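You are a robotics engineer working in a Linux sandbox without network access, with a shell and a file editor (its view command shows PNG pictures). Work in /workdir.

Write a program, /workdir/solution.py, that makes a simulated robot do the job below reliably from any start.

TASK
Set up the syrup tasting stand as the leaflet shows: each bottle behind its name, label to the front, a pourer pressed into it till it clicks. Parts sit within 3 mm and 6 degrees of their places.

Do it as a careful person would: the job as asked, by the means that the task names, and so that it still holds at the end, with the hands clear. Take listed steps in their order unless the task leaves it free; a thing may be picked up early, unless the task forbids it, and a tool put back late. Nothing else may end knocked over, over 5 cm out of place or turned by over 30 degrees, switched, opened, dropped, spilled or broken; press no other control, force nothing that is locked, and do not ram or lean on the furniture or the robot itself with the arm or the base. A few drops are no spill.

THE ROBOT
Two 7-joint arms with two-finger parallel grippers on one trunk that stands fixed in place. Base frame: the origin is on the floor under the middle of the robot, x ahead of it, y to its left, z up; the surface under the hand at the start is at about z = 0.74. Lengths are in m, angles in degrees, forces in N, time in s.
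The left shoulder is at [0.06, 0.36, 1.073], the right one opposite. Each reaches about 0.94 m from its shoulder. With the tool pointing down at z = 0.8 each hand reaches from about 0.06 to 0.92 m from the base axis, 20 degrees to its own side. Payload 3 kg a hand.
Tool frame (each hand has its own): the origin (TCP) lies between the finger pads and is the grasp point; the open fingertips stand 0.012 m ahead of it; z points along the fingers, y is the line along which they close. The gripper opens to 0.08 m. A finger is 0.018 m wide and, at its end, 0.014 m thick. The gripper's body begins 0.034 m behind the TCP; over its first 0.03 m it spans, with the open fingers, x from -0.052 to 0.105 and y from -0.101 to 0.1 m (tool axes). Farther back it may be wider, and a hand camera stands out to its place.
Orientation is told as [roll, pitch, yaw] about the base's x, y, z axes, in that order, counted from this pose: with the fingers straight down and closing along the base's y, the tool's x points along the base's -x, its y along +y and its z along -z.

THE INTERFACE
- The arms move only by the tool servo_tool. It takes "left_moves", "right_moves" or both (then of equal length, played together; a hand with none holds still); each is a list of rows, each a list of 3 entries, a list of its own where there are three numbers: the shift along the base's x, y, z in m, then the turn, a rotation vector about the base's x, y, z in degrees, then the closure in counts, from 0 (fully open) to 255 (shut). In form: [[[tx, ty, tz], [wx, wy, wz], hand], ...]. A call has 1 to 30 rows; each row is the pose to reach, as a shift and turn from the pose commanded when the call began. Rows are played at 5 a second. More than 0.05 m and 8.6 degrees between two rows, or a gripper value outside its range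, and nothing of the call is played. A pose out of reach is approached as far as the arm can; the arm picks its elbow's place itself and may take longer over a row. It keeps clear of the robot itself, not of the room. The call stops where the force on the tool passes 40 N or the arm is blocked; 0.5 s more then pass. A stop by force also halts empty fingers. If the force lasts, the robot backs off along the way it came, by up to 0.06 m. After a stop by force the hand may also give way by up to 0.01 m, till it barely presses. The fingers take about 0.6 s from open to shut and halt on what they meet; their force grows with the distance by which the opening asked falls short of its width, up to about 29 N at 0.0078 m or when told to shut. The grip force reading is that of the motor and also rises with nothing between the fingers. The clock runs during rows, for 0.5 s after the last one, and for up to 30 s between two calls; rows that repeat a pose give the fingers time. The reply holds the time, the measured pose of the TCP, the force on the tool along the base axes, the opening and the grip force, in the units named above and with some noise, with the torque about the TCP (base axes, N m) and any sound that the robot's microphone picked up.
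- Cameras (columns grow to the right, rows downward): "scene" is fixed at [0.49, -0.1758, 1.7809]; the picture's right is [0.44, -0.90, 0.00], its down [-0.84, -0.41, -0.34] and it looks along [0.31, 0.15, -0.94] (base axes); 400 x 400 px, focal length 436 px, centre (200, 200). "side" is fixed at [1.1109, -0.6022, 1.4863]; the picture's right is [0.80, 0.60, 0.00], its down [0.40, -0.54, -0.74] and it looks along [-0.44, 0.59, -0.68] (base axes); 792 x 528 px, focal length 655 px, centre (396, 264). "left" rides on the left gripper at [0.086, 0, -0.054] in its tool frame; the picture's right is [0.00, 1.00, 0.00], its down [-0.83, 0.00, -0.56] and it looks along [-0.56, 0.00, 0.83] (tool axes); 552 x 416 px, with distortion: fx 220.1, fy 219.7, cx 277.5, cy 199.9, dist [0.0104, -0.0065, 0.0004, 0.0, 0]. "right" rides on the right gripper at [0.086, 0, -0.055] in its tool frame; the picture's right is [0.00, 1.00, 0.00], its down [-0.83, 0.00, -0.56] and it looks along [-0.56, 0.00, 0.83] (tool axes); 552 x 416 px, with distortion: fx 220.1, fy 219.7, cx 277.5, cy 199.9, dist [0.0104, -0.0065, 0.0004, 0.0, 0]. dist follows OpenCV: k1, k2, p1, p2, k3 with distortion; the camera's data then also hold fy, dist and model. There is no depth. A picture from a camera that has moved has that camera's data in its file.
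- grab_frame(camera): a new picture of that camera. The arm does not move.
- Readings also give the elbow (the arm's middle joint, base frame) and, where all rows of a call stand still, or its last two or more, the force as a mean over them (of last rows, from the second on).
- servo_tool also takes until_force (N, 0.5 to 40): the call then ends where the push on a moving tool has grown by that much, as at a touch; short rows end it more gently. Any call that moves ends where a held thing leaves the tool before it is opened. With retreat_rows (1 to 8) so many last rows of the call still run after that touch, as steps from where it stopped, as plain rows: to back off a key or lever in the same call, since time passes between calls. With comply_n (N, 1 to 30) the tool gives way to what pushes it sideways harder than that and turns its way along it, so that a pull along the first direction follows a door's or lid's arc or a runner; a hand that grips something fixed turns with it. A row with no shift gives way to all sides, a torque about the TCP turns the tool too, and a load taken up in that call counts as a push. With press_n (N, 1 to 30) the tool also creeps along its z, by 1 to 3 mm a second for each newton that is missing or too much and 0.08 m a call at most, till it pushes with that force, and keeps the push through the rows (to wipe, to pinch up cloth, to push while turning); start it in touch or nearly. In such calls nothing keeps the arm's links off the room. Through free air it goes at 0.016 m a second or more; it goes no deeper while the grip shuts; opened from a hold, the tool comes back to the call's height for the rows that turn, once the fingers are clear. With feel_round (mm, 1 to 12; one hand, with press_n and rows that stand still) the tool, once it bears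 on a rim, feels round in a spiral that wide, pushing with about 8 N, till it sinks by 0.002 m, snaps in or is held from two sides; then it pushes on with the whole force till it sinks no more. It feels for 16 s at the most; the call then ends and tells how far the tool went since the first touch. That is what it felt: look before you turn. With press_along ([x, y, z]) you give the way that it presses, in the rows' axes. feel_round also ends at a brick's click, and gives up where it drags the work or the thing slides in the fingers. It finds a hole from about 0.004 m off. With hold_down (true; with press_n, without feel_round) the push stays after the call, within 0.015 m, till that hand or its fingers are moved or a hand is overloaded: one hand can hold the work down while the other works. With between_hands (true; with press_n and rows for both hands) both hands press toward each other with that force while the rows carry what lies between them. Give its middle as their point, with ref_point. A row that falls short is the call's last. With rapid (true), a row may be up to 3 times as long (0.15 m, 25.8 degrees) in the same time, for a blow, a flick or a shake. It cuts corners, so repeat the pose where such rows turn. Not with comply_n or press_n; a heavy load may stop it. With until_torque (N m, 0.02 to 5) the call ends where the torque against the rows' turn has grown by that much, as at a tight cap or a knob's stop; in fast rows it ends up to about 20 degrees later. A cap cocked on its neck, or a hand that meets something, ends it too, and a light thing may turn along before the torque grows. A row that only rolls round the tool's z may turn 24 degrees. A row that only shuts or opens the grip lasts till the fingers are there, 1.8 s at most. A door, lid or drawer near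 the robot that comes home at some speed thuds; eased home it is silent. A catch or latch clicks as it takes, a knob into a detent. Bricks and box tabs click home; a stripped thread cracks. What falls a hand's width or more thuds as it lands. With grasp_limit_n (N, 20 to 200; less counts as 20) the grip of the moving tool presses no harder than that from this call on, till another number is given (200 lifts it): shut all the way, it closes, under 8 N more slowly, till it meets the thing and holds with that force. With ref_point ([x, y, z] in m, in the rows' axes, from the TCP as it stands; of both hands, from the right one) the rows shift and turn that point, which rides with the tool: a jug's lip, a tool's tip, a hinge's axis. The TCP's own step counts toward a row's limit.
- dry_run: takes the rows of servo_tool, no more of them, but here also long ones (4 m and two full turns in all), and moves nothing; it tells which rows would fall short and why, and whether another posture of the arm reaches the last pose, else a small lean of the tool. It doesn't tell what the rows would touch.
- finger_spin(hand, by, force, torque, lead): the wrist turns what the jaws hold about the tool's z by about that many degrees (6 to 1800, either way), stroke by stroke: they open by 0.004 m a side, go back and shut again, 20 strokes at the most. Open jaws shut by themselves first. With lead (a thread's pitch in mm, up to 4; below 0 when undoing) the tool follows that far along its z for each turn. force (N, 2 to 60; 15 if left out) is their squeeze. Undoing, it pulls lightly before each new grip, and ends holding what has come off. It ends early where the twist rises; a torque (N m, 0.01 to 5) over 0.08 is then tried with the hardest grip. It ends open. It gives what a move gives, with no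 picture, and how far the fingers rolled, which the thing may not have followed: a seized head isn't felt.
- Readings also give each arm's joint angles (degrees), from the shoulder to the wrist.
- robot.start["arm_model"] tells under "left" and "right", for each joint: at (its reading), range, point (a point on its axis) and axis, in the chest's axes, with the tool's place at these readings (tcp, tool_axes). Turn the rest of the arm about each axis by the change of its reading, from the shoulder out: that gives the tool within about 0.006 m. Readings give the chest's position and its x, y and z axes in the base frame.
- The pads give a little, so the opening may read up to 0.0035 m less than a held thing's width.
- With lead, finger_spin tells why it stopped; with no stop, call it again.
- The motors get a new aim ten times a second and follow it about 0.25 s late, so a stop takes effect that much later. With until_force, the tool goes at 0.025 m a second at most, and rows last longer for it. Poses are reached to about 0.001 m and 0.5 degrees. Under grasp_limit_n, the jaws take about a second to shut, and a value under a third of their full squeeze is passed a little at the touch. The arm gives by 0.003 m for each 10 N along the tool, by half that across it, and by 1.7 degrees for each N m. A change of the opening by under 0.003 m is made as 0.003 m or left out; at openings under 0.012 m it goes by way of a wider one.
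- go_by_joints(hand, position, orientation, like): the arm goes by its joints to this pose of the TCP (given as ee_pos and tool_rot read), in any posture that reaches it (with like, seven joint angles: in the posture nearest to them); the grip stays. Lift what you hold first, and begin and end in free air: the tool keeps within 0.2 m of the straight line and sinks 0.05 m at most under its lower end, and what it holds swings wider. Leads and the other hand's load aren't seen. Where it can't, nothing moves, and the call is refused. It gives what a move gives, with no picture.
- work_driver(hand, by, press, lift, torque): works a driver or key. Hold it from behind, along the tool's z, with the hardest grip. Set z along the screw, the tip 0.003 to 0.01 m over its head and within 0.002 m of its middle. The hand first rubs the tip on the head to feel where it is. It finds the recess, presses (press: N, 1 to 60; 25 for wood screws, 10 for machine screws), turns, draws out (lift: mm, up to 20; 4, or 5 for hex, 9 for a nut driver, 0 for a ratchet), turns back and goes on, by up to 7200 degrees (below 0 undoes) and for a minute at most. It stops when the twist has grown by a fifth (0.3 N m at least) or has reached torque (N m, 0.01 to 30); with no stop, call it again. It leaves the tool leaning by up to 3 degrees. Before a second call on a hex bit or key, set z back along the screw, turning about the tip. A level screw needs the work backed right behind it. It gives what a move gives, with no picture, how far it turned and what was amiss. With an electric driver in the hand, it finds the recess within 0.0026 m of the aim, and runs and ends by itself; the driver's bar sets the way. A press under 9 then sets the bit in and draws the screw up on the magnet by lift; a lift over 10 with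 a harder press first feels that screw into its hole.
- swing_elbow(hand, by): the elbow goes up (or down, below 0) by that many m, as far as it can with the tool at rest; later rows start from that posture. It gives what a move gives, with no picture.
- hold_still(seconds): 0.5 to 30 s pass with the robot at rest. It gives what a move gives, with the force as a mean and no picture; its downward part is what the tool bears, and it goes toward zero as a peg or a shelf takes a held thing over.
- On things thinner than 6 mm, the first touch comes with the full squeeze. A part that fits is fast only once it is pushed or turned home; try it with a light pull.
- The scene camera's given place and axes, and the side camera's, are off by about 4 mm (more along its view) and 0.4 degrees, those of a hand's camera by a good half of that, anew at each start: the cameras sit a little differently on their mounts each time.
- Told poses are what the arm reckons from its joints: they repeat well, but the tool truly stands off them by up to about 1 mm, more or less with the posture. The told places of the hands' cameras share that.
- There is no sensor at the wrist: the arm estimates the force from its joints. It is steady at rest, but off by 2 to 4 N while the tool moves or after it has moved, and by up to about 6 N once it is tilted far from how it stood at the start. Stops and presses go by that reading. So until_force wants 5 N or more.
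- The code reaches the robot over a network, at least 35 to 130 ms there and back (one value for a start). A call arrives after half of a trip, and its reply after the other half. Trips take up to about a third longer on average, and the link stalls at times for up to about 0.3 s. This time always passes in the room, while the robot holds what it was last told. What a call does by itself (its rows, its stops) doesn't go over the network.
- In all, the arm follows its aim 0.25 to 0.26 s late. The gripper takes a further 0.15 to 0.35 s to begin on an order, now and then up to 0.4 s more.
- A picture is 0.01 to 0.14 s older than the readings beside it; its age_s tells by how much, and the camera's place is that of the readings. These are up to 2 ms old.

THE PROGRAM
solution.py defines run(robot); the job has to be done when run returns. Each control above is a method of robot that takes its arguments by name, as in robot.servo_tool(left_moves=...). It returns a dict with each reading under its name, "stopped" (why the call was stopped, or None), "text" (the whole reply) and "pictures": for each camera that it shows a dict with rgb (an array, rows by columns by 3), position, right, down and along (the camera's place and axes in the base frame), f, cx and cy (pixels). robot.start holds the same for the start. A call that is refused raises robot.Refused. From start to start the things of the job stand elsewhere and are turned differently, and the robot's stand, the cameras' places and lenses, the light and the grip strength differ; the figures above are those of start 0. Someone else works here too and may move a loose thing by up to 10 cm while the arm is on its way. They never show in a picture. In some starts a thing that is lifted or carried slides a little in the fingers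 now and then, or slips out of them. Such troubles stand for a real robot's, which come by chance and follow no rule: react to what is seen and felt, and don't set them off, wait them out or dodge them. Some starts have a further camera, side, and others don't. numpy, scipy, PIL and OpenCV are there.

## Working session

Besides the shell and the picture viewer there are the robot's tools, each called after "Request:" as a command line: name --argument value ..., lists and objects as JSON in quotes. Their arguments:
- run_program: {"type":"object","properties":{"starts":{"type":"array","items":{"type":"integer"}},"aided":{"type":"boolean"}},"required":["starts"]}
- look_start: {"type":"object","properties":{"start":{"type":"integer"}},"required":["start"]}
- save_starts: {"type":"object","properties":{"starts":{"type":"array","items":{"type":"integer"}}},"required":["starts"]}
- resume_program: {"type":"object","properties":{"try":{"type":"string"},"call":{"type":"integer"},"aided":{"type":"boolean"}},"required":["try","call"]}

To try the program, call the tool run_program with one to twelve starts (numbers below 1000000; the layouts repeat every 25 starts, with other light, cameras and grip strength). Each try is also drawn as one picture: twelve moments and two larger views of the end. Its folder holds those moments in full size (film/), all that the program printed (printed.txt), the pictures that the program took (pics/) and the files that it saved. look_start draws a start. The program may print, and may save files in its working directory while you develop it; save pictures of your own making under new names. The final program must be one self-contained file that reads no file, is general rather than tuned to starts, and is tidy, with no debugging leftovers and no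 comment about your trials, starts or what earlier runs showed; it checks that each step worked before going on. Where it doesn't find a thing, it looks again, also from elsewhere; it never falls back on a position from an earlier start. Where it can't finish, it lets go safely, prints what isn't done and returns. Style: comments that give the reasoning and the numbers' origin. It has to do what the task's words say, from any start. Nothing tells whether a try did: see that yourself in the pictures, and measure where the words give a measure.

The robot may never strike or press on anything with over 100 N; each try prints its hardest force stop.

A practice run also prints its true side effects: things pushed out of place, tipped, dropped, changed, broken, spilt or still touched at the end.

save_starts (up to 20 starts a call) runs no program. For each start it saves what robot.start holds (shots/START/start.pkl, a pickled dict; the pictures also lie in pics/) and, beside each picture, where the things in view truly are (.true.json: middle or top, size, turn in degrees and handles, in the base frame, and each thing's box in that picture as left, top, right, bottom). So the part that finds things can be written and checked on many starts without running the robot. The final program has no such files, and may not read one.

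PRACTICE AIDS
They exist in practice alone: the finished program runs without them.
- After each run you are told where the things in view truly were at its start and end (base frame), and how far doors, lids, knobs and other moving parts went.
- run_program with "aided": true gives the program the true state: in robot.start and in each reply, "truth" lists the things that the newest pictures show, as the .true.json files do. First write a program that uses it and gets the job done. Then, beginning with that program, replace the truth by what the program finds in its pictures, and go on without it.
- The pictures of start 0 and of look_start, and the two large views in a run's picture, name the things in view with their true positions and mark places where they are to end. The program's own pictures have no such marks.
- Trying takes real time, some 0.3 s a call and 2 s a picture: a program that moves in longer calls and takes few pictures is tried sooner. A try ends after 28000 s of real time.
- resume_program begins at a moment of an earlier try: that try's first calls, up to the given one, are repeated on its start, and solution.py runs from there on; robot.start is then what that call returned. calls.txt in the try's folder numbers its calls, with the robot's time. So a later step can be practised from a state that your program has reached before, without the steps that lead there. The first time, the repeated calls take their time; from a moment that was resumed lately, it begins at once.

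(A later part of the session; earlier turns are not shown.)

```bash
cd /workdir && cat src/40_scene.py src/50_hand.py
```

```text
class Floorplan:
    """Level slices through the room: at each cell, the share of the pictures that show a colour there."""

    CELL, PAD = 3.0, 80
    XS, YS = np.arange(450, 1150, CELL), np.arange(-680, 680, CELL)

    def __init__(self, views):
        self.views, self.slices = views, {}

    def slice(self, colour, z):
        z = 2 * round(z / 2)
        if (colour, z) not in self.slices:
            points = np.stack(np.meshgrid(self.XS, self.YS, [z], indexing='ij'), -1)[:, :, 0]
            votes, voters = 0, 0.2
            for view in self.views:
                pixels = view.pixels(points)
                free = view.sample(view.free, pixels)
                votes, voters = votes + free * view.sample(view.mask(colour), pixels), voters + free
            self.slices[colour, z] = np.pad(votes / voters, self.PAD)
        return self.slices[colour, z]

    def search(self, probes, yaws):
        """Slide and turn the probes over the table: the best agreement (1 at most) and its pose."""
        best = (-np.inf, None)
        for yaw in yaws:
            score = np.zeros((len(self.XS), len(self.YS)), np.float32)
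            for colour, points, weight in probes:
                for x, y, z in apply(standing(0, 0, TABLE, yaw), points):
                    i, j = self.PAD + round(x / self.CELL), self.PAD + round(y / self.CELL)
                    score += weight * self.slice(colour, z)[i:i + len(self.XS), j:j + len(self.YS)]
            i, j = np.unravel_index(score.argmax(), score.shape)
            if score[i, j] > best[0]:
                best = (score[i, j], standing(self.XS[i], self.YS[j], TABLE, yaw))
        return best[0] / sum(len(points) * weight for _, points, weight in probes if weight > 0), best[1]

    def front_edge(self):
        """The x at which the white table begins."""
        white = self.slice('white', TABLE)[self.PAD:-self.PAD, self.PAD:-self.PAD][:, np.abs(self.YS) < 400]
        return self.XS[np.argmax(np.median(white, 1) > 0.5)]


class Scene:
    """What is believed about the things on the table."""

    def __init__(self):
        self.base, self.grid = Part('base', base_shape()), Part('drip grid', grid_shape())
        self.bottles = [Part(f'{flavour} bottle', bottle_shape(flavour)) for flavour in FLAVOURS]
        self.pourer_block = Part('pourer block', wooden_block(140, 90, 20))
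        self.pourers = [Part('pourer', pourer_shape(), standing(x, y, 8), self.pourer_block)
                        for x, y in ((-45, -25), (0, -25), (45, -25), (-22.5, 25), (22.5, 25))]
        self.post_block = Part('post block', wooden_block(130, 50, 24))
        self.posts = [Part('post', post_shape(), standing(x, 0, 6), self.post_block) for x in (-35, 35)]
        self.rest = Part('sign rest', wooden_block(120, 44, 20))
        self.sign = Part('sign', sign_shape(), standing(0, 0, 5), self.rest)
        self.leaflet = Part('leaflet', leaflet_shape())
        self.parts = [self.base, self.grid, *self.bottles, self.pourer_block, *self.pourers,
                      self.post_block, *self.posts, self.rest, self.sign, self.leaflet]
        self.unread = set(self.bottles)  # those whose label has not been found yet

    def members(self, root):
        return [part for part in self.parts if part.within(root) and (part is root or not part.lost)]

    def obstacles(self, *without, exactly=None):
        return together(part.boxes for part in self.parts
                        if part.known and part is not exactly and not any(part.within(other) for other in without))

    def support(self, root, report):
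        """How many edge samples of a thing and its load should show, and the share that do."""
        counts, shares = np.array([report.get(part, (0, 0)) for part in self.members(root)]).T
        return counts.sum(), counts @ shares / max(1, counts.sum())

    def find(self, root, plan):
        """Search the whole table for a thing with what it holds. True if its edges bear the find out."""
        relative = [(part, np.eye(4) if part is root else self._relative(part, root)) for part in self.members(root)]
        probes = [(colour, apply(pose, points), weight)
                  for part, pose in relative for colour, points, weight in part.shape.probes]
        yaws = (range(0, 90, 10) if root in self.bottles else
                range(-180, 180, 3) if root in (self.base, self.pourer_block) else range(-180, 0, 2))
        agreement, pose = plan.search(probes, yaws)
        if agreement < 0.2:
            return False
        if root is self.leaflet:
            root.put(pose)
            return True
        # Colour alone cannot tell the base's front from its back, nor one slot of the grid from the next.
        variants = ([standing(0, 0, 0, yaw) for yaw in (0, 180)] if root is self.base else
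                    [frame((x, 0, 0)) for x in (-10, 0, 10)] if root is self.grid else [np.eye(4)])
        tries = []
        for variant in variants:
            root.put(pose @ variant)
            tries.append((self.support(root, fit(plan.views, self.parts, {root: ON_TABLE}))[1], root.local))
        share, root.local = max(tries, key=lambda entry: entry[0])
        root.lost = share < 0.35
        root.debug = (agreement, [t[0] for t in tries])
        if root in self.bottles:
            self.unread.add(root)
        return not root.lost

    @staticmethod
    def _relative(part, root):
        return part.local if part.holder is root else Scene._relative(part.holder, root) @ part.local

    def watch(self, view):
        """Refit all that shows in a new picture, and mark as lost what is no longer where it was."""
        before = {part: part.local for part in self.parts if part.known and part.holder is None}
        before.pop(self.leaflet, None)
        report = fit([view], self.parts, dict.fromkeys(before, NUDGED))
        for root, pose in before.items():
            count, share = self.support(root, report)
            root.debug = (count, share)
            if count < 40 or share < 0.45:
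                root.local, root.lost = pose, count >= 40 and share < 0.25

    def label_votes(self, bottle, views):
        """For each face of a bottle, votes for (+) or against (-) the label: an emblem between paler paper."""
        spots = [(x + dx, -20, z) for x in (-12, 0, 12) for dx in (-1.5, 1.5) for z in (37, 40, 43)]
        votes, others = np.zeros(4), self.obstacles(bottle).grown(2)
        for quarter, view in itertools.product(range(4), views):
            face = bottle.pose @ standing(0, 0, 0, 90 * quarter)
            points = apply(face, spots)
            sight = view.eye - points.mean(0)
            # A face seen from far, or at a grazing angle, is too blurred to have a full vote.
            weight = ramp(unit(sight) @ -face[:3, 1], 0.2, 0.4) * ramp(norm(sight), 800, 450)
            if weight and view.sees(points, others).all():
                left, middle, right = view.sample(view.rgb, view.pixels(points)).min(1).reshape(3, -1).mean(1) + 0.05
                votes[quarter] += weight * np.clip((np.log(min(left, right) / middle) - 0.18) / 0.12, -1, 1)
        return votes

    def read_label(self, bottle, views):
        """Turn the bottle's frame so that its front is the likeliest face; returns the lead in votes."""
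        votes = self.label_votes(bottle, views)
        bottle.local = bottle.local @ standing(0, 0, 0, 90 * votes.argmax())
        return np.diff(np.sort(votes))[-1]


# ---------------------------------------------------------------- the arms

TOOL_DOWN = np.diag([-1.0, 1.0, -1.0, 1.0])
# The hand cameras' places and axes in the tool frame, as the robot tells them.
MOUNTS = {'left': (85.5, 0, -54.3), 'right': (85.6, 0, -55.5)}
MOUNT_AXES = np.array([[0, -0.8268, -0.5625, 0], [1, 0, 0, 0], [0, -0.5625, 0.8268, 0], [0, 0, 0, 1]])
WIDE = 80.0
TOUCH = 7.0  # N; the force reading wanders by up to 4 N on the move


class Setback(Exception):
    """Something did not go as planned; looking again may put it right."""


def tool_pose(at, yaw=0.0, pitch=0.0, roll=0.0):
    """Fingers down, then leaning about the line of closing (pitch) or across it (roll), then turned."""
    return standing(*at, yaw) @ frame(turn=(roll, pitch, 0)) @ TOOL_DOWN


class Hand(Part):
    """One arm with its gripper and camera. What it carries is held by `jaws`, which take up any slide."""

    def __init__(self, robot, name):
        super().__init__(name, None)
        self.robot, self.side = robot, 1 if name == 'left' else -1
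        self.shoulder = 1000 * np.add(robot.start['arm_model'][name]['point'][0], robot.start['chest position'])
        self.camera, self.mount = Camera(3.0, 0.25), frame(MOUNTS[name]) @ MOUNT_AXES
        self.jaws, self.load = Part('jaws', None, np.eye(4), self), None
        self.park = tool_pose((450, 520 * self.side, 1050))
        self._read(robot.start)
        self.aim, self.asked = self.pose, self.opening

    def _read(self, reply):
        roll, pitch, yaw = reply[f'{self.name}_tool_rot']
        self.put(standing(*1000 * np.array(reply[f'{self.name}_ee_pos']), yaw)
                 @ frame(turn=pitch * Y) @ frame(turn=roll * X) @ TOOL_DOWN)
        self.opening, self.push = 1000 * reply[f'{self.name}_grip_width'], reply[f'{self.name}_force'][2]
        self.heard = [line for line in reply['text'].splitlines() if line.startswith('heard')]

    def _wrists(self, poses):
        """Where the wrist lies (207 behind the TCP, 88 toward the shoulder), and the last joint's angle."""
        to_shoulder = np.einsum('pi,pij->pj', self.shoulder - poses[:, :3, 3], poses[:, :3, :3])
        local = 88 * unit(to_shoulder * (1, 1, 0)) - 207 * Z
        twist = self.side * np.degrees(np.arctan2(to_shoulder[:, 1], to_shoulder[:, 0]))
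        return poses[:, :3, 3] + np.einsum('pij,pj->pi', poses[:, :3, :3], local), wrap(twist + 45) - 45

    def strain(self, poses):
        """0 for an easy pose, toward 1 near the arm's limits, infinite beyond them.

        Shoulder to wrist is 719 at most. The last joint spans -209 to 119, less what the elbow's swing takes."""
        wrists, twist = self._wrists(np.reshape(poses, (-1, 4, 4)))
        stretch, turn = (norm(wrists - self.shoulder) - 685) / 25, (np.abs(twist + 45) - 130) / 17
        strain = np.maximum(np.maximum(stretch, turn), 0)
        return np.where(strain > 1, np.inf, strain)

    def body(self, poses, opening):
        """The boxes of fingers, hand and forearm at each of the poses."""
        poses = np.reshape(poses, (-1, 4, 4))
        wrists = self._wrists(poses)[0]
        forearms = np.tile(np.eye(4), (len(poses), 1, 1))
        forearms[:, :3, 0] = unit((self.shoulder - wrists) * (1, 1, 0))
        forearms[:, :3, 1], forearms[:, :3, 3] = np.cross(Z, forearms[:, :3, 0]), wrists
        return (finger_boxes(opening) + HAND).at(poses) + block((-60, 200), (-60, 60), (-60, 60)).at(forearms)

    def coordinates(self, pose):
        """A pose as x, y, z, yaw, pitch and roll, with the yaw unwound to suit the last joint."""
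        upright = pose @ TOOL_DOWN
        up = upright[2, :3]
        lean = unit(np.cross(up, Z)) * lean_of(upright)
        offset = pose[:3, 3] - self.shoulder
        middle = np.degrees(np.arctan2(offset[1], offset[0])) - 45 * self.side
        yaw = middle + wrap(yaw_of(upright @ frame(turn=-lean)) - middle)
        return np.array([*pose[:3, 3], yaw, lean[1], lean[0]])

    @staticmethod
    def between(start, end, step, turn, ease=False):
        """Poses from one set of coordinates to another, at most a step and a turn apart."""
        count = int(np.ceil(max(norm(end[:3] - start[:3]) / step, np.abs(end[3:] - start[3:]).sum() / turn, 1)))
        # Half steps at both ends spare the load a jerk.
        shares = np.r_[(np.arange(count) + 0.5) / count, 1] if ease else (np.arange(count) + 1) / count
        return [tool_pose(at[:3], *at[3:]) for at in start + shares[:, None] * (end - start)]

    def play(self, poses, **options):
        """Pass through the poses, five a second. False if the arm was stopped or fell short."""
        closure = int(np.clip(round(255 * (1 - self.asked / WIDE)), 0, 255))
        for first in range(0, len(poses), 22):
            chunk = poses[first:first + 22]
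            rows = [[((pose - self.aim)[:3, 3] / 1000).tolist(), rotation_vector(pose @ inverse(self.aim)).tolist(),
                     closure] for pose in chunk]
            reply = self.robot.servo_tool(**{f'{self.name}_moves': rows}, **options)
            self._read(reply)
            # A press holds the tool back by 3 mm for each 10 N; more than that is a shortfall.
            behind = norm((self.pose - chunk[-1])[:3, 3]) > 3 + 0.4 * abs(self.push)
            self.aim = self.pose if reply['stopped'] or behind else chunk[-1]
            if self.load and self.opening < 1.5:
                self.load.put(self.load.pose)
                self.load.lost, dropped, self.load = True, self.load, None
                raise Setback(f'the {dropped.name} slipped out of the fingers')
            if reply['stopped'] or behind:
                return False
        return True

    def go(self, pose, step=40.0, turn=7.5, **options):
        """Go straight to a pose and settle there."""
        poses = self.between(self.coordinates(self.aim), self.coordinates(pose), step, turn, ease=True)
        return self.play(poses + poses[-1:], **options)

    def grip(self, opening):
        self.asked = opening
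        self.play([self.aim])

    def look(self):
        """A picture from the hand's camera, which also tells the tool's pose at that moment."""
        picture = self.robot.grab_frame(camera=self.name)['pictures'][self.name]
        view = View(picture, self.camera)
        self.aim = self.local = view.told @ inverse(self.mount)
        view.hide((finger_boxes(self.opening) + BODY_EDGE).grown(1.5).at(self.pose))
        return view
```

```bash
cd /workdir && cat src/60_plan.py src/70_job.py
```

```text
# ---------------------------------------------------------------- planning


class Grasp:
    """A way to hold a part: the tool's pose in the part's frame, the opening before and after, and a cost."""

    def __init__(self, at, yaw, pitch, opening, width, cost, tip=np.eye(4)):
        self.hold = tool_pose(at, yaw, pitch)
        self.tip = tip  # how the closing fingers tip the part over first
        self.opening, self.width, self.cost = opening, width, cost + (abs(pitch) / 20) ** 1.5


def dip(pitch):
    """How much lower than before a fingertip's corner comes when the tool leans."""
    return 9 * abs(np.sin(np.radians(pitch))) + 12 * (np.cos(np.radians(pitch)) - 1)


def grasps_for(name):
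    """Leaning the tool about the line of closing adds reach and leaves the part upright."""
    square, slight, steep = range(0, 360, 90), (-20, -10, 0, 10, 20), (-30, -20, -10, 0, 10, 20, 30)
    product = itertools.product
    if name.endswith('bottle'):
        # The flat sides give a stiff hold. The neck suits any yaw, but lets the bottle swing.
        return ([Grasp((0, 0, 69), yaw, pitch, 52, 38.5, 0) for yaw, pitch in product(square, slight)]
                + [Grasp((0, 0, 95), yaw, pitch, 34, 20.8, 1.5) for yaw, pitch in product(range(0, 360, 30), slight)])
    if name == 'pourer':
        # By the spout, the fingertips stand on the collar and press it home.
        return ([Grasp((0, 0, 41.5 + dip(pitch)), yaw, pitch, 16, 6, 0) for yaw, pitch in product((90, 270), slight)]
                + [Grasp((0, 0, 30), yaw, 0, 33, 20.5, 2.5) for yaw in range(0, 360, 30)])
    if name == 'post':
        return [Grasp((0, 0, z), yaw, pitch, 32, 17.5, (z - 152) / 50)
                for z, yaw, pitch in product((152, 163), square, steep)]
    if name == 'drip grid':
        return [Grasp((x, 0, 20 + dip(pitch)), yaw, pitch, 44, 29.4, (x / 45) ** 2)
                for x, yaw, pitch in product((-60, -30, 0, 30, 60), (0, 180), slight)]
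    if name == 'sign':
        # For more reach the sign is leant toward the robot, rest and all, about the rest's front edge.
        return [Grasp((x, 0, 42), yaw, 0, 30 + 1.5 * lean, 3.5, (lean / 15) ** 1.5 + (x / 40) ** 2,
                      frame((0, -22, -5), (lean, 0, 0)) @ frame((0, 22, 5)))
                for x, yaw, lean in product((-40, 0, 40), (0, 180), (0, 6, 12, 17, 22))]
    # The base is slid by a rib between two pockets, an end wall, or the wall behind a pocket.
    holds = ([((x, 6, 28), 0, 27, 15) for x in (-84, -28, 28, 84)] + [((x, 6, 28), 0, 40, 27.4) for x in (-146, 146)]
             + [((x, 47, 28), 90, 54, 41.5) for x in POCKETS])
    return [Grasp(np.add(at, dip(pitch) * Z), 90 - across + yaw, pitch, opening, width, (at[0] / 110) ** 2)
            for (at, across, opening, width), yaw, pitch in product(holds, (0, 180), slight)]


class Seat:
    """A place for one of some parts, `depth` down in its holder; `turns` are the yaws at which it is right."""

    def __init__(self, name, parts, holder, local, depth, turns=(0,)):
        self.name, self.parts, self.holder, self.local, self.depth, self.turns = name, parts, holder, local, depth, turns

    def pose(self, turn=0):
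        return (self.holder.pose if self.holder else np.eye(4)) @ self.local @ standing(0, 0, 0, turn)

    @property
    def part(self):
        return next((part for part in self.parts if part.seat is self), None)


Move = collections.namedtuple('Move', 'cost hand part grasp seat turn')
HOVER = 22.0  # clearance above a part before taking it, and of a carried part above its seat


class Planner:
    """Chooses grasps and ways that the arms can reach and that touch nothing."""

    def __init__(self, scene, hands):
        self.scene, self.hands = scene, hands
        self.grasps = {part.name: grasps_for(part.name) for part in (
            scene.base, scene.grid, *scene.bottles, scene.pourers[0], scene.posts[0], scene.sign)}
        self.random = np.random.default_rng(0)
        base = scene.base
        # The leaflet's steps, in their order.
        self.steps = [
            [Seat('the drip grid in its trough', [scene.grid], base, standing(0, -43.5, 21), 5, (0, 180))],
            [Seat(f'the {bottle.name} in its pocket', [bottle], base, standing(x, 6, 13), 13)
             for bottle, x in zip(scene.bottles, POCKETS)],
            [Seat(f'a pourer in the {bottle.name}', scene.pourers, bottle, standing(0, 0, 83.5), 14.5)
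             for bottle in scene.bottles],
            [Seat(f'the {side} post in its socket', scene.posts, base, standing(x, 50, 6), 20, (0, 180))
             for side, x in zip(('left', 'right'), SOCKETS)],
            [Seat('the sign in the posts', [scene.sign], base, standing(0, 50, 153), 28, (0, 180))]]

    def open_seats(self):
        """The empty seats of the first step that has any."""
        return next((seats for step in self.steps if (seats := [seat for seat in step if not seat.part])), [])

    @staticmethod
    def rise(part, grasp):
        """How far the tool rises from a grasp till its fingertips are well above the part."""
        top = part.shape.boxes.corners()[..., 2].max()
        return top - grasp.hold[2, 3] + 12 + HOVER

    def pick_poses(self, part, grasp):
        """The tool at the grasp, and backed off from it along the part's axis."""
        tipped = part.pose @ grasp.tip
        return tipped @ grasp.hold, tipped @ frame(self.rise(part, grasp) * Z) @ grasp.hold

    def clearance(self, hand, opening, low, high, obstacles):
        poses = [low + share * (high - low) for share in (0, 0.25, 0.5, 1)]
        return hand.body(poses, opening).gap(obstacles, 8.0)

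    def best_move(self, part, seat):
        """The cheapest way to bring a part to a seat, or None."""
        options = []
        grasps = self.grasps[part.name]
        holds, tips = np.array([grasp.hold for grasp in grasps]), np.array([grasp.tip for grasp in grasps])
        raised = frame((seat.depth + HOVER) * Z)
        for hand, turn in itertools.product(self.hands, seat.turns):
            strain = np.max([hand.strain(up @ place @ holds)
                             for place in (part.pose @ tips, seat.pose(turn)) for up in (np.eye(4), raised)], 0)
            options += [Move(grasp.cost + 1.5 * strain[k] + turn / 600, hand, part, grasp, seat, turn)
                        for k, grasp in enumerate(grasps) if np.isfinite(strain[k])]
        best, others = None, self.scene.obstacles(part) + TABLE_TOP
        for move in sorted(options, key=lambda move: move.cost):
            if best and move.cost >= best.cost:
                break
            hand, grasp, target = move.hand, move.grasp, seat.pose(move.turn)
            ends = ((*self.pick_poses(part, grasp), part.boxes),
                    (target @ grasp.hold, raised @ target @ grasp.hold, part.shape.boxes.at(target)))
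            # The part itself, and the surface that it stands in, may come nearer than other things.
            near = together([seat.holder.boxes] if seat.holder else [])
            rest = self.scene.obstacles(part, exactly=seat.holder) + TABLE_TOP
            gap = min(min(self.clearance(hand, grasp.opening, low, high, rest),
                          8.0 if self.clearance(hand, grasp.opening, low, high, own + near) > 0.5 else 0)
                      for low, high, own in ends)
            cost = move.cost + 1.5 * ramp(gap, 6, 2)
            if gap >= 2 and (not best or cost < best.cost):
                best = move._replace(cost=cost)
        return best

    def next_move(self, seats):
        """An easy move for one of the seats, or else the least hard. Far seats first: they need most room."""
        best = None
        for seat in sorted(seats, key=lambda seat: -seat.pose()[0, 3]):
            for part in (part for part in seat.parts if not part.seat):
                move = self.best_move(part, seat)
                if move and move.cost < 1.2:
                    return move
                if move and (not best or move.cost < best.cost):
                    best = move
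        return best

    def rehearse(self, base_pose, limit=np.inf):
        """The cost of the rest of the job with the base at a pose; a seat out of reach counts the more the sooner."""
        saved = [(part, part.local, part.holder, part.seat) for part in self.scene.parts]
        self.scene.base.local, cost = base_pose, 0.0
        while cost < limit and (seats := self.open_seats()):
            move = self.next_move(seats)
            if move:
                part, seat, cost = move.part, move.seat, cost + move.cost
            else:
                part, seat = next(part for part in seats[0].parts if not part.seat), seats[0]
                cost += 100 if cost == 0 else 30
            part.put(seat.pose(), seat.holder, seat)
        for part, part.local, part.holder, part.seat in saved:
            pass
        return cost

    def base_move(self, front_edge):
        """A slide of the base that makes the rest of the job easier: hand, grasp and way, or None."""
        base = self.scene.base
        here = base.pose
        # For a first ranking, each seat should lie within upright reach of the arm next to its parts.
        seats = [seat for step in self.steps for seat in step if not seat.part]
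        spots = np.array([[*(inverse(here) @ seat.pose())[:3, 3], 1] for seat in seats])
        shoulders = np.array([min((hand.shoulder for hand in self.hands),
                                  key=lambda at: norm(at - seat.parts[0].pose[:3, 3])) for seat in seats])
        places = np.array(list(itertools.product(
            np.arange(front_edge + 80, 880, 15), range(-280, 281, 20), np.arange(-135, 136, 15) + yaw_of(here))))
        poses = np.array([standing(x, y, TABLE, yaw) for x, y, yaw in places])
        effort = 1 + norm(places[:, :2] - here[:2, 3]) / 300 + np.abs(places[:, 2] - yaw_of(here)) / 90
        beyond = norm(((poses @ spots.T).transpose(0, 2, 1)[..., :3] - shoulders)[..., :2]) - 775
        others, limit, rated = self.scene.obstacles(base), self.rehearse(here), []
        for k in np.argsort(effort + np.maximum(beyond, 0).sum(1) / 20):
            boxes = base.shape.boxes.at(poses[k])
            if boxes.corners()[..., 0].min() < front_edge + 8 or boxes.gap(others) < 15:
                continue
            best = min([limit] + [cost + 3 for cost, _ in rated])
            rated.append((effort[k] + self.rehearse(poses[k], best), k))
            if len(rated) >= (30 if best < 15 else 150):
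                break
        for cost, k in sorted(rated)[:12]:
            if cost < limit and (slide := self.slide(poses[k], front_edge)):
                return slide
        return None

    def slide(self, goal, front_edge):
        """The hand, grasp and way by which the base can be slid to the goal, or None."""
        base, options = self.scene.base, []
        load = together(part.boxes for part in self.scene.members(base) if part is not base)
        # Beyond this fence the base would hang too far over the table's edge.
        others = self.scene.obstacles(base) + block((0, front_edge - 40), (-700, 700), (TABLE, TABLE + 5))
        for hand, grasp in itertools.product(self.hands, self.grasps[base.name]):
            low, high = self.pick_poses(base, grasp)
            cost = grasp.cost + 1.5 * hand.strain([low, high, goal @ grasp.hold]).max()
            if np.isfinite(cost) and self.clearance(hand, grasp.opening, low, high, others + load) >= 3:
                options.append((cost, hand, grasp))
        for _, hand, grasp in sorted(options, key=lambda option: option[0])[:4]:
            carried = base.shape.boxes.at(inverse(grasp.hold))
            way = self.route(hand, base.pose @ grasp.hold, goal @ grasp.hold, carried, others, 12.0, level=True)
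            if way:
                return hand, grasp, way
        return None

    def route(self, hand, start, goal, carried, obstacles, margin, level=False):
        """The shortest of many tried ways that keeps the margin, as tool poses; None if none does."""
        opening = 20.0 if len(carried.halves) else WIDE

        def room(poses):
            return (hand.body(poses, opening) + carried.at(poses)).gap(obstacles, margin)

        a, b = hand.coordinates(start), hand.coordinates(goal)
        at_ends = room([start]), room([goal])
        if at_ends[1] < 2:
            return None
        ways = [[a, b]]
        if not level:
            for top in max(a[2], b[2]) + np.arange(0, 260, 20):
                ways.append([a, np.r_[a[:2], top, a[3:]], np.r_[b[:2], top, b[3:]], b])
        for count in (1, 2) * 150:
            vias = a + np.sort(self.random.uniform(-0.2, 1.2, (count, 6)).clip(0, 1), 0) * (b - a)
            vias[:, :2] += self.random.normal(0, 45, (count, 2))
            vias[:, 3] += self.random.normal(0, 15, count)
            vias[:, 2] += 0 if level else self.random.uniform(0, 200)
            ways.append([a, *vias, b])
        strain = max(1, hand.strain(start)[0])

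        def length(way):
            legs = np.diff(way, axis=0)
            return norm(legs[:, :3]).sum() + np.abs(legs[:, 3]).sum() + 30 * len(way)

        for way in sorted(ways, key=length):
            poses = np.array([pose for leg in itertools.pairwise(way) for pose in hand.between(*leg, 12, 5)])
            # Next to its ends a way cannot be asked to have more room than they have.
            away = [norm(poses[:, :3, 3] - end[:3, 3]) for end in (start, goal)]
            near = np.minimum(*away) < 40
            if (hand.strain(poses[away[0] > 30]) <= strain).all() and all(
                    room(poses[pick]) >= least - 0.5
                    for pick, least in ((~near, margin), (near, min(at_ends))) if pick.any()):
                return [tool_pose(at[:3], *at[3:]) for at in way[1:]]
        return None

    def vantages(self, points, normal, hands, earlier=()):
        """Hands and tool poses from which the points would show well, facing `normal`, the best first."""
        middle, obstacles, rated = np.mean(points, 0), self.scene.obstacles() + TABLE_TOP, []
        for hand, yaw, pitch, height, slant in itertools.product(
                hands, range(0, 360, 20), (0, 20), (140, 190, 250, 320), (15, 28, 40)):
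            eye = middle + apply(standing(0, 0, height, yaw), -height * np.tan(np.radians(slant + pitch)) * X)
            pose = tool_pose((0, 0, 0), yaw, -pitch)
            pose[:3, 3] = eye - apply(pose, hand.mount[:3, 3])
            if not hand.strain(pose)[0] < 0.7:
                continue
            x, y, z = apply(inverse(pose @ hand.mount), points).T
            # The part of the picture that the fingers leave free.
            shown = (np.abs(x) < 1.1 * z) & (y < 0.22 * z) & (y > -0.8 * z) & ~obstacles.cut(eye, points).any(1)
            novelty = min([ramp(norm(eye - other), 0, 200) for other in earlier], default=1)
            score = shown.mean() ** 2 * novelty * min(unit(eye - middle) @ normal, 0.65) / (norm(eye - middle) + 200)
            rated.append((score, hand, pose))
        for score, hand, pose in sorted(rated, key=lambda entry: -entry[0]):
            if score > 0 and hand.body(pose, WIDE).gap(obstacles) >= 20:
                yield hand, pose


# ---------------------------------------------------------------- the job

# Doubts for fits, in mm and degrees: a part that sits in a seat, and one in the fingers (tool axes).
SEATED = (2, 2, 2, 1.5, 1.5, 3)
FIRM = (0.4, 0.15, 0.7, 0.15, 0.4, 0.3)
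SLID = (4, 0.3, 8, 0.3, 6, 1.5)


class Job:
    def __init__(self, robot):
        self.scene = Scene()
        self.hands = [Hand(robot, 'left'), Hand(robot, 'right')]
        self.planner = Planner(self.scene, self.hands)
        self.front_edge = None

    # ---- getting about

    def travel(self, hand, goal):
        """Bring a hand to a pose by a free way, the other hand standing aside."""
        for other in self.hands:
            if other is not hand and goal is not hand.park and norm((other.pose - other.park)[:3, 3]) > 10:
                self.travel(other, other.park)
        carried = hand.load.boxes.at(inverse(hand.pose)) if hand.load else Boxes()
        obstacles = self.scene.obstacles(hand) + TABLE_TOP
        for margin in (20.0, 8.0):
            way = self.planner.route(hand, hand.aim, goal, carried, obstacles, margin)
            if way:
                break
        else:
            raise Setback(f'the {hand.name} hand has no free way')
        for pose in way:
            if not hand.go(pose):
                raise Setback(f'the {hand.name} hand was stopped on its way')

    def look_at(self, points, normal, earlier=()):
        """A picture of some points, from a place unlike those of the earlier pictures."""
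        hands = [hand for hand in self.hands if hand.load] or self.hands
        for hand, pose in itertools.islice(
                self.planner.vantages(points, normal, hands, [view.eye for view in earlier]), 5):
            try:
                self.travel(hand, pose)
            except Setback:
                continue
            if not hand.load:
                hand.grip(WIDE)
            return hand.look()
        raise Setback('there is no place to look from')

    # ---- finding things

    def sweep(self, hand):
        """Five pictures from well above the tallest part. The turns let the camera's mount be solved for."""
        views = []
        hand.asked = WIDE
        for x, y, z, yaw in ((660, 480, 1000, -75), (620, 300, 1020, 0), (660, 30, 1000, 75),
                             (660, 30, 1000, -15), (660, 30, 1000, -105)):
            self.travel(hand, tool_pose((x, y * hand.side, z), yaw * hand.side))
            views.append(hand.look())
        return views

    def calibrate(self, hand, view):
        """The pads stand at known places in their own camera's picture, which ties the camera to the TCP."""
        pads = Part('pads', pads_shape(), view.told @ inverse(hand.mount))
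        fit([view.unhidden()], [pads], {pads: (0.1, 0.1, 0.1, 0.05, 0.05, 0.05)}, [hand.camera], (4, 3, 2, 2))

    def survey(self):
        scene, cameras = self.scene, [hand.camera for hand in self.hands]
        sweeps = [self.sweep(hand) for hand in self.hands]
        views = sweeps[0] + sweeps[1]
        if not scene.find(scene.base, Floorplan(views)):
            raise Setback('the base is nowhere to be seen')
        # The base alone brings the cameras to within a millimetre, near enough to find the pads' edges.
        fit(views, scene.parts, {scene.base: ON_TABLE}, cameras, (8, 6, 4, 3, 2), noise=10)
        for hand, sweep in zip(self.hands, sweeps):
            for view in sweep[1:4]:
                self.calibrate(hand, view)
        plan = Floorplan(views)
        for part in scene.parts:
            if part.holder is None:
                scene.find(part, plan)
        found = {part: NUDGED for part in scene.parts if part.holder is None and part.known}
        fit(views, scene.parts, found, cameras, (2, 2), noise=5)
        self.front_edge = plan.front_edge()
        self.find_lost(views)

    def find_lost(self, views=()):
        """Find again whatever is missing: from two new places near where it was, then in a full sweep."""
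        scene, views = self.scene, list(views)
        for part in scene.parts:
            if not part.lost:
                continue
            if part.local is not None:
                around = part.pose[:3, 3] * (1, 1, 0) + [(x, y, TABLE + 100) for x in (-70, 70) for y in (-90, 90)]
                while len(views) < 2 or not any(view.sees(around).all() for view in views[-2:]) and len(views) < 6:
                    views.append(self.look_at(around, Z, views))
                    scene.watch(views[-1])
                if scene.find(part, Floorplan(views)):
                    continue
            views += [view for hand in self.hands if not hand.load for view in self.sweep(hand)]
            if not scene.find(part, Floorplan(views)):
                raise Setback(f'the {part.name} is nowhere to be seen')
        for bottle in [bottle for bottle in scene.bottles if bottle in scene.unread]:
            self.find_label(bottle, views)

    def find_label(self, bottle, views):
        """Look at a bottle's sides till it is clear which has the label."""
        scene, extra = self.scene, []
        while scene.read_label(bottle, views + extra) < 0.9:
            if len(extra) == 4:
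                raise Setback(f'the label of the {bottle.name} does not show')
            faces = [bottle.pose @ standing(0, 0, 0, 90 * quarter)
                     for quarter in np.argsort(-scene.label_votes(bottle, views + extra))[:2]]
            face = min(faces, key=lambda face: -face[0, 1]) if len(extra) % 2 == 0 else max(faces, key=lambda face: -face[0, 1])
            extra.append(self.look_at(apply(face, [(x, -22, 40) for x in (-14, 0, 14)]), -face[:3, 1], extra))
            scene.watch(extra[-1])
        scene.unread.discard(bottle)

    # ---- handling

    def take(self, hand, part, grasp):
        """Close the fingers on a part, after a last look from just above it."""
        scene = self.scene
        hand.asked = WIDE
        for _ in range(3):
            self.travel(hand, self.planner.pick_poses(part, grasp)[1])
            view = hand.look()
            scene.watch(view)
            if any(other.lost for other in scene.parts):
                raise Setback('something has been moved')
            if part.holder:
                fit([view], scene.parts, {part: (0.7, 0.7, 0.3, 0.2, 0.2, 1.5)}, reaches=(3, 2, 2))
            low, high = self.planner.pick_poses(part, grasp)
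            if norm((high - hand.pose)[:3, 3]) < 8:
                break
        hand.asked = grasp.opening
        hand.go(high)
        hand.grip(grasp.opening)
        if hand.go(low, step=5, until_force=TOUCH):
            hand.grip(0)
            if abs(hand.opening - grasp.width) < 2.5:
                hand.load, hand.jaws.local = part, np.eye(4)
                part.put(hand.pose @ inverse(grasp.hold), hand.jaws)
                return high
            hand.grip(grasp.opening)
        hand.go(high, step=10)
        raise Setback(f'the fingers did not get hold of the {part.name}')

    def release(self, hand, grasp, holder=None, seat=None):
        """Open the fingers and draw them straight up."""
        part, hand.load = hand.load, None
        part.put(part.pose, holder, seat)
        hand.grip(grasp.opening)
        hand.go(shifted(hand.aim, self.planner.rise(part, grasp) * Z), step=12)

    def slide_base(self):
        """Slide the base to where the arms reach all of it, if that helps. True if it was moved."""
        base, slide = self.scene.base, self.planner.base_move(self.front_edge)
        if not slide:
            return False
        hand, grasp, way = slide
        self.take(hand, base, grasp)
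        height = hand.aim[2, 3]
        all(hand.go(shifted(pose, (height - pose[2, 3]) * Z), step=5, turn=2.5, until_force=15) for pose in way)
        self.release(hand, grasp)
        base.put(standing(*base.pose[:2, 3], TABLE, yaw_of(base.pose)))
        self.inspect()
        return True

    def measure(self, hand, seat):
        """From above the seat, find both the seat and the carried part in one picture."""
        scene, view = self.scene, hand.look()
        before = hand.jaws.local
        count, share = fit([view], scene.parts, {hand.jaws: SLID}, reaches=(16, 10, 6, 4, 2, 2))[hand.load]
        foot = inverse(hand.jaws.pose) @ hand.load.pose
        self.debug = (count, share, hand.jaws.local)
        if share < 0.3 or norm(((hand.jaws.local - before) @ foot)[:3, 3]) < 1.5:
            hand.jaws.local = before
            fit([view], scene.parts, {hand.jaws: FIRM}, reaches=(3, 2, 2))
        scene.watch(view)
        if seat.holder and seat.holder.holder and seat.holder.known:
            fit([view], scene.parts, {seat.holder: (0.5, 0.5, 0.2, 0.2, 0.2, 0.7)}, reaches=(3, 2, 2))

    def insert(self, hand, seat, turn):
        """Lower the carried part into a seat. A part that stands on the rim is lifted and tried beside it."""
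        part = hand.load

        def tool(height, aside=(0, 0)):
            return shifted(seat.pose(turn) @ frame((*aside, 0)), height * Z) @ inverse(part.pose) @ hand.pose

        for aside in ((0, 0), (0, 0), (1.5, 0), (-1.5, 0), (0, 1.5), (0, -1.5)):
            for _ in range(4):
                self.travel(hand, tool(seat.depth + HOVER))
                self.measure(hand, seat)
                if any(other.lost for other in self.scene.parts):
                    self.find_lost()
                elif norm((tool(seat.depth + HOVER) - hand.pose)[:3, 3]) < 8:
                    break
            else:
                continue
            # Slowly past the rim: a stop takes effect a quarter of a second late.
            heights = [*np.arange(seat.depth + HOVER, seat.depth + 4, -4), *np.arange(seat.depth + 3, -2.6, -1.5)]
            poses = [tool(height, aside) for height in heights]
            hand.go(poses[0])
            hand.play(poses[1:], until_force=TOUCH)
            above = (part.pose - seat.pose(turn))[2, 3]
            self.debug2 = above
            if above < (4.5 if part.name == 'pourer' else 2.2):
                return
            hand.go(shifted(hand.pose, (seat.depth + HOVER - above) * Z), step=8)
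        raise Setback(f'the {part.name} does not go into its place')

    def press(self, hand):
        """Press a pourer down in small steps till it clicks; the robot would stop at 40 N."""
        heard = hand.heard
        while not heard and hand.push < 34 and hand.pose[2, 3] - hand.aim[2, 3] < 14:
            if not hand.play([shifted(hand.aim, -1.0 * Z)] * 2):
                return bool(hand.heard)
            heard = hand.heard
        return bool(heard)

    def fill(self, move):
        """Bring a part to its seat."""
        hand, part, seat = move.hand, move.part, move.seat
        high = self.take(hand, part, move.grasp)
        hand.go(high, step=8)
        self.insert(hand, seat, move.turn)
        if part.name == 'pourer' and not self.press(hand):
            print('no click')
        hand.go(shifted(hand.pose, 0.3 * Z))  # take the weight off before letting go
        self.release(hand, move.grasp, seat.holder, seat)
        part.put(seat.pose(move.turn), seat.holder, seat)

    def inspect(self):
        """Look at the stand from two sides, and unseat in the mind whatever is not in its place."""
        scene, views = self.scene, []
        top = max(part.boxes.corners()[..., 2].max() for part in scene.members(scene.base)) - TABLE
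        points = apply(scene.base.pose, list(itertools.product((-150, 0, 150), (-70, 40), (28, top + 4))))
        for _ in range(2):
            views.append(self.look_at(points, unit(Z - scene.base.pose[:3, 1]), views))
            scene.watch(views[-1])
        if not scene.base.known:
            return
        seated = [part for part in scene.parts if part.seat]
        report = fit(views, scene.parts, {scene.base: NUDGED, **dict.fromkeys(seated, SEATED)})
        self.debug3 = report

    def work(self):
        scene, planner = self.scene, self.planner
        self.survey()
        setbacks, step = 0, None
        while (seats := planner.open_seats()) and setbacks < 12:
            try:
                self.find_lost()
                move = planner.next_move(seats)
                fresh, step = seats[0] not in (step or []), next(s for s in planner.steps if seats[0] in s)
                if (not move or fresh and (move.cost > 1.5 or move.part is not scene.grid)) and self.slide_base():
                    continue
                if not move:
                    raise Setback(f'there is no way to put {seats[0].name}')
                self.fill(move)
                if all(seat.part for seat in step):
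                    self.inspect()
            except Setback as setback:
                print(f'Setback: {setback}.')
                setbacks += 1
                if any(hand.load for hand in self.hands):
                    break
        for hand in self.hands:
            self.travel(hand, hand.park)


def run(robot):
    job = Job(robot)
    job.work()
    missing = [seat.name for step in job.planner.steps for seat in step if not seat.part]
    print('Not done: ' + ', '.join(missing) + '.' if missing else 'The stand is set up.')
```

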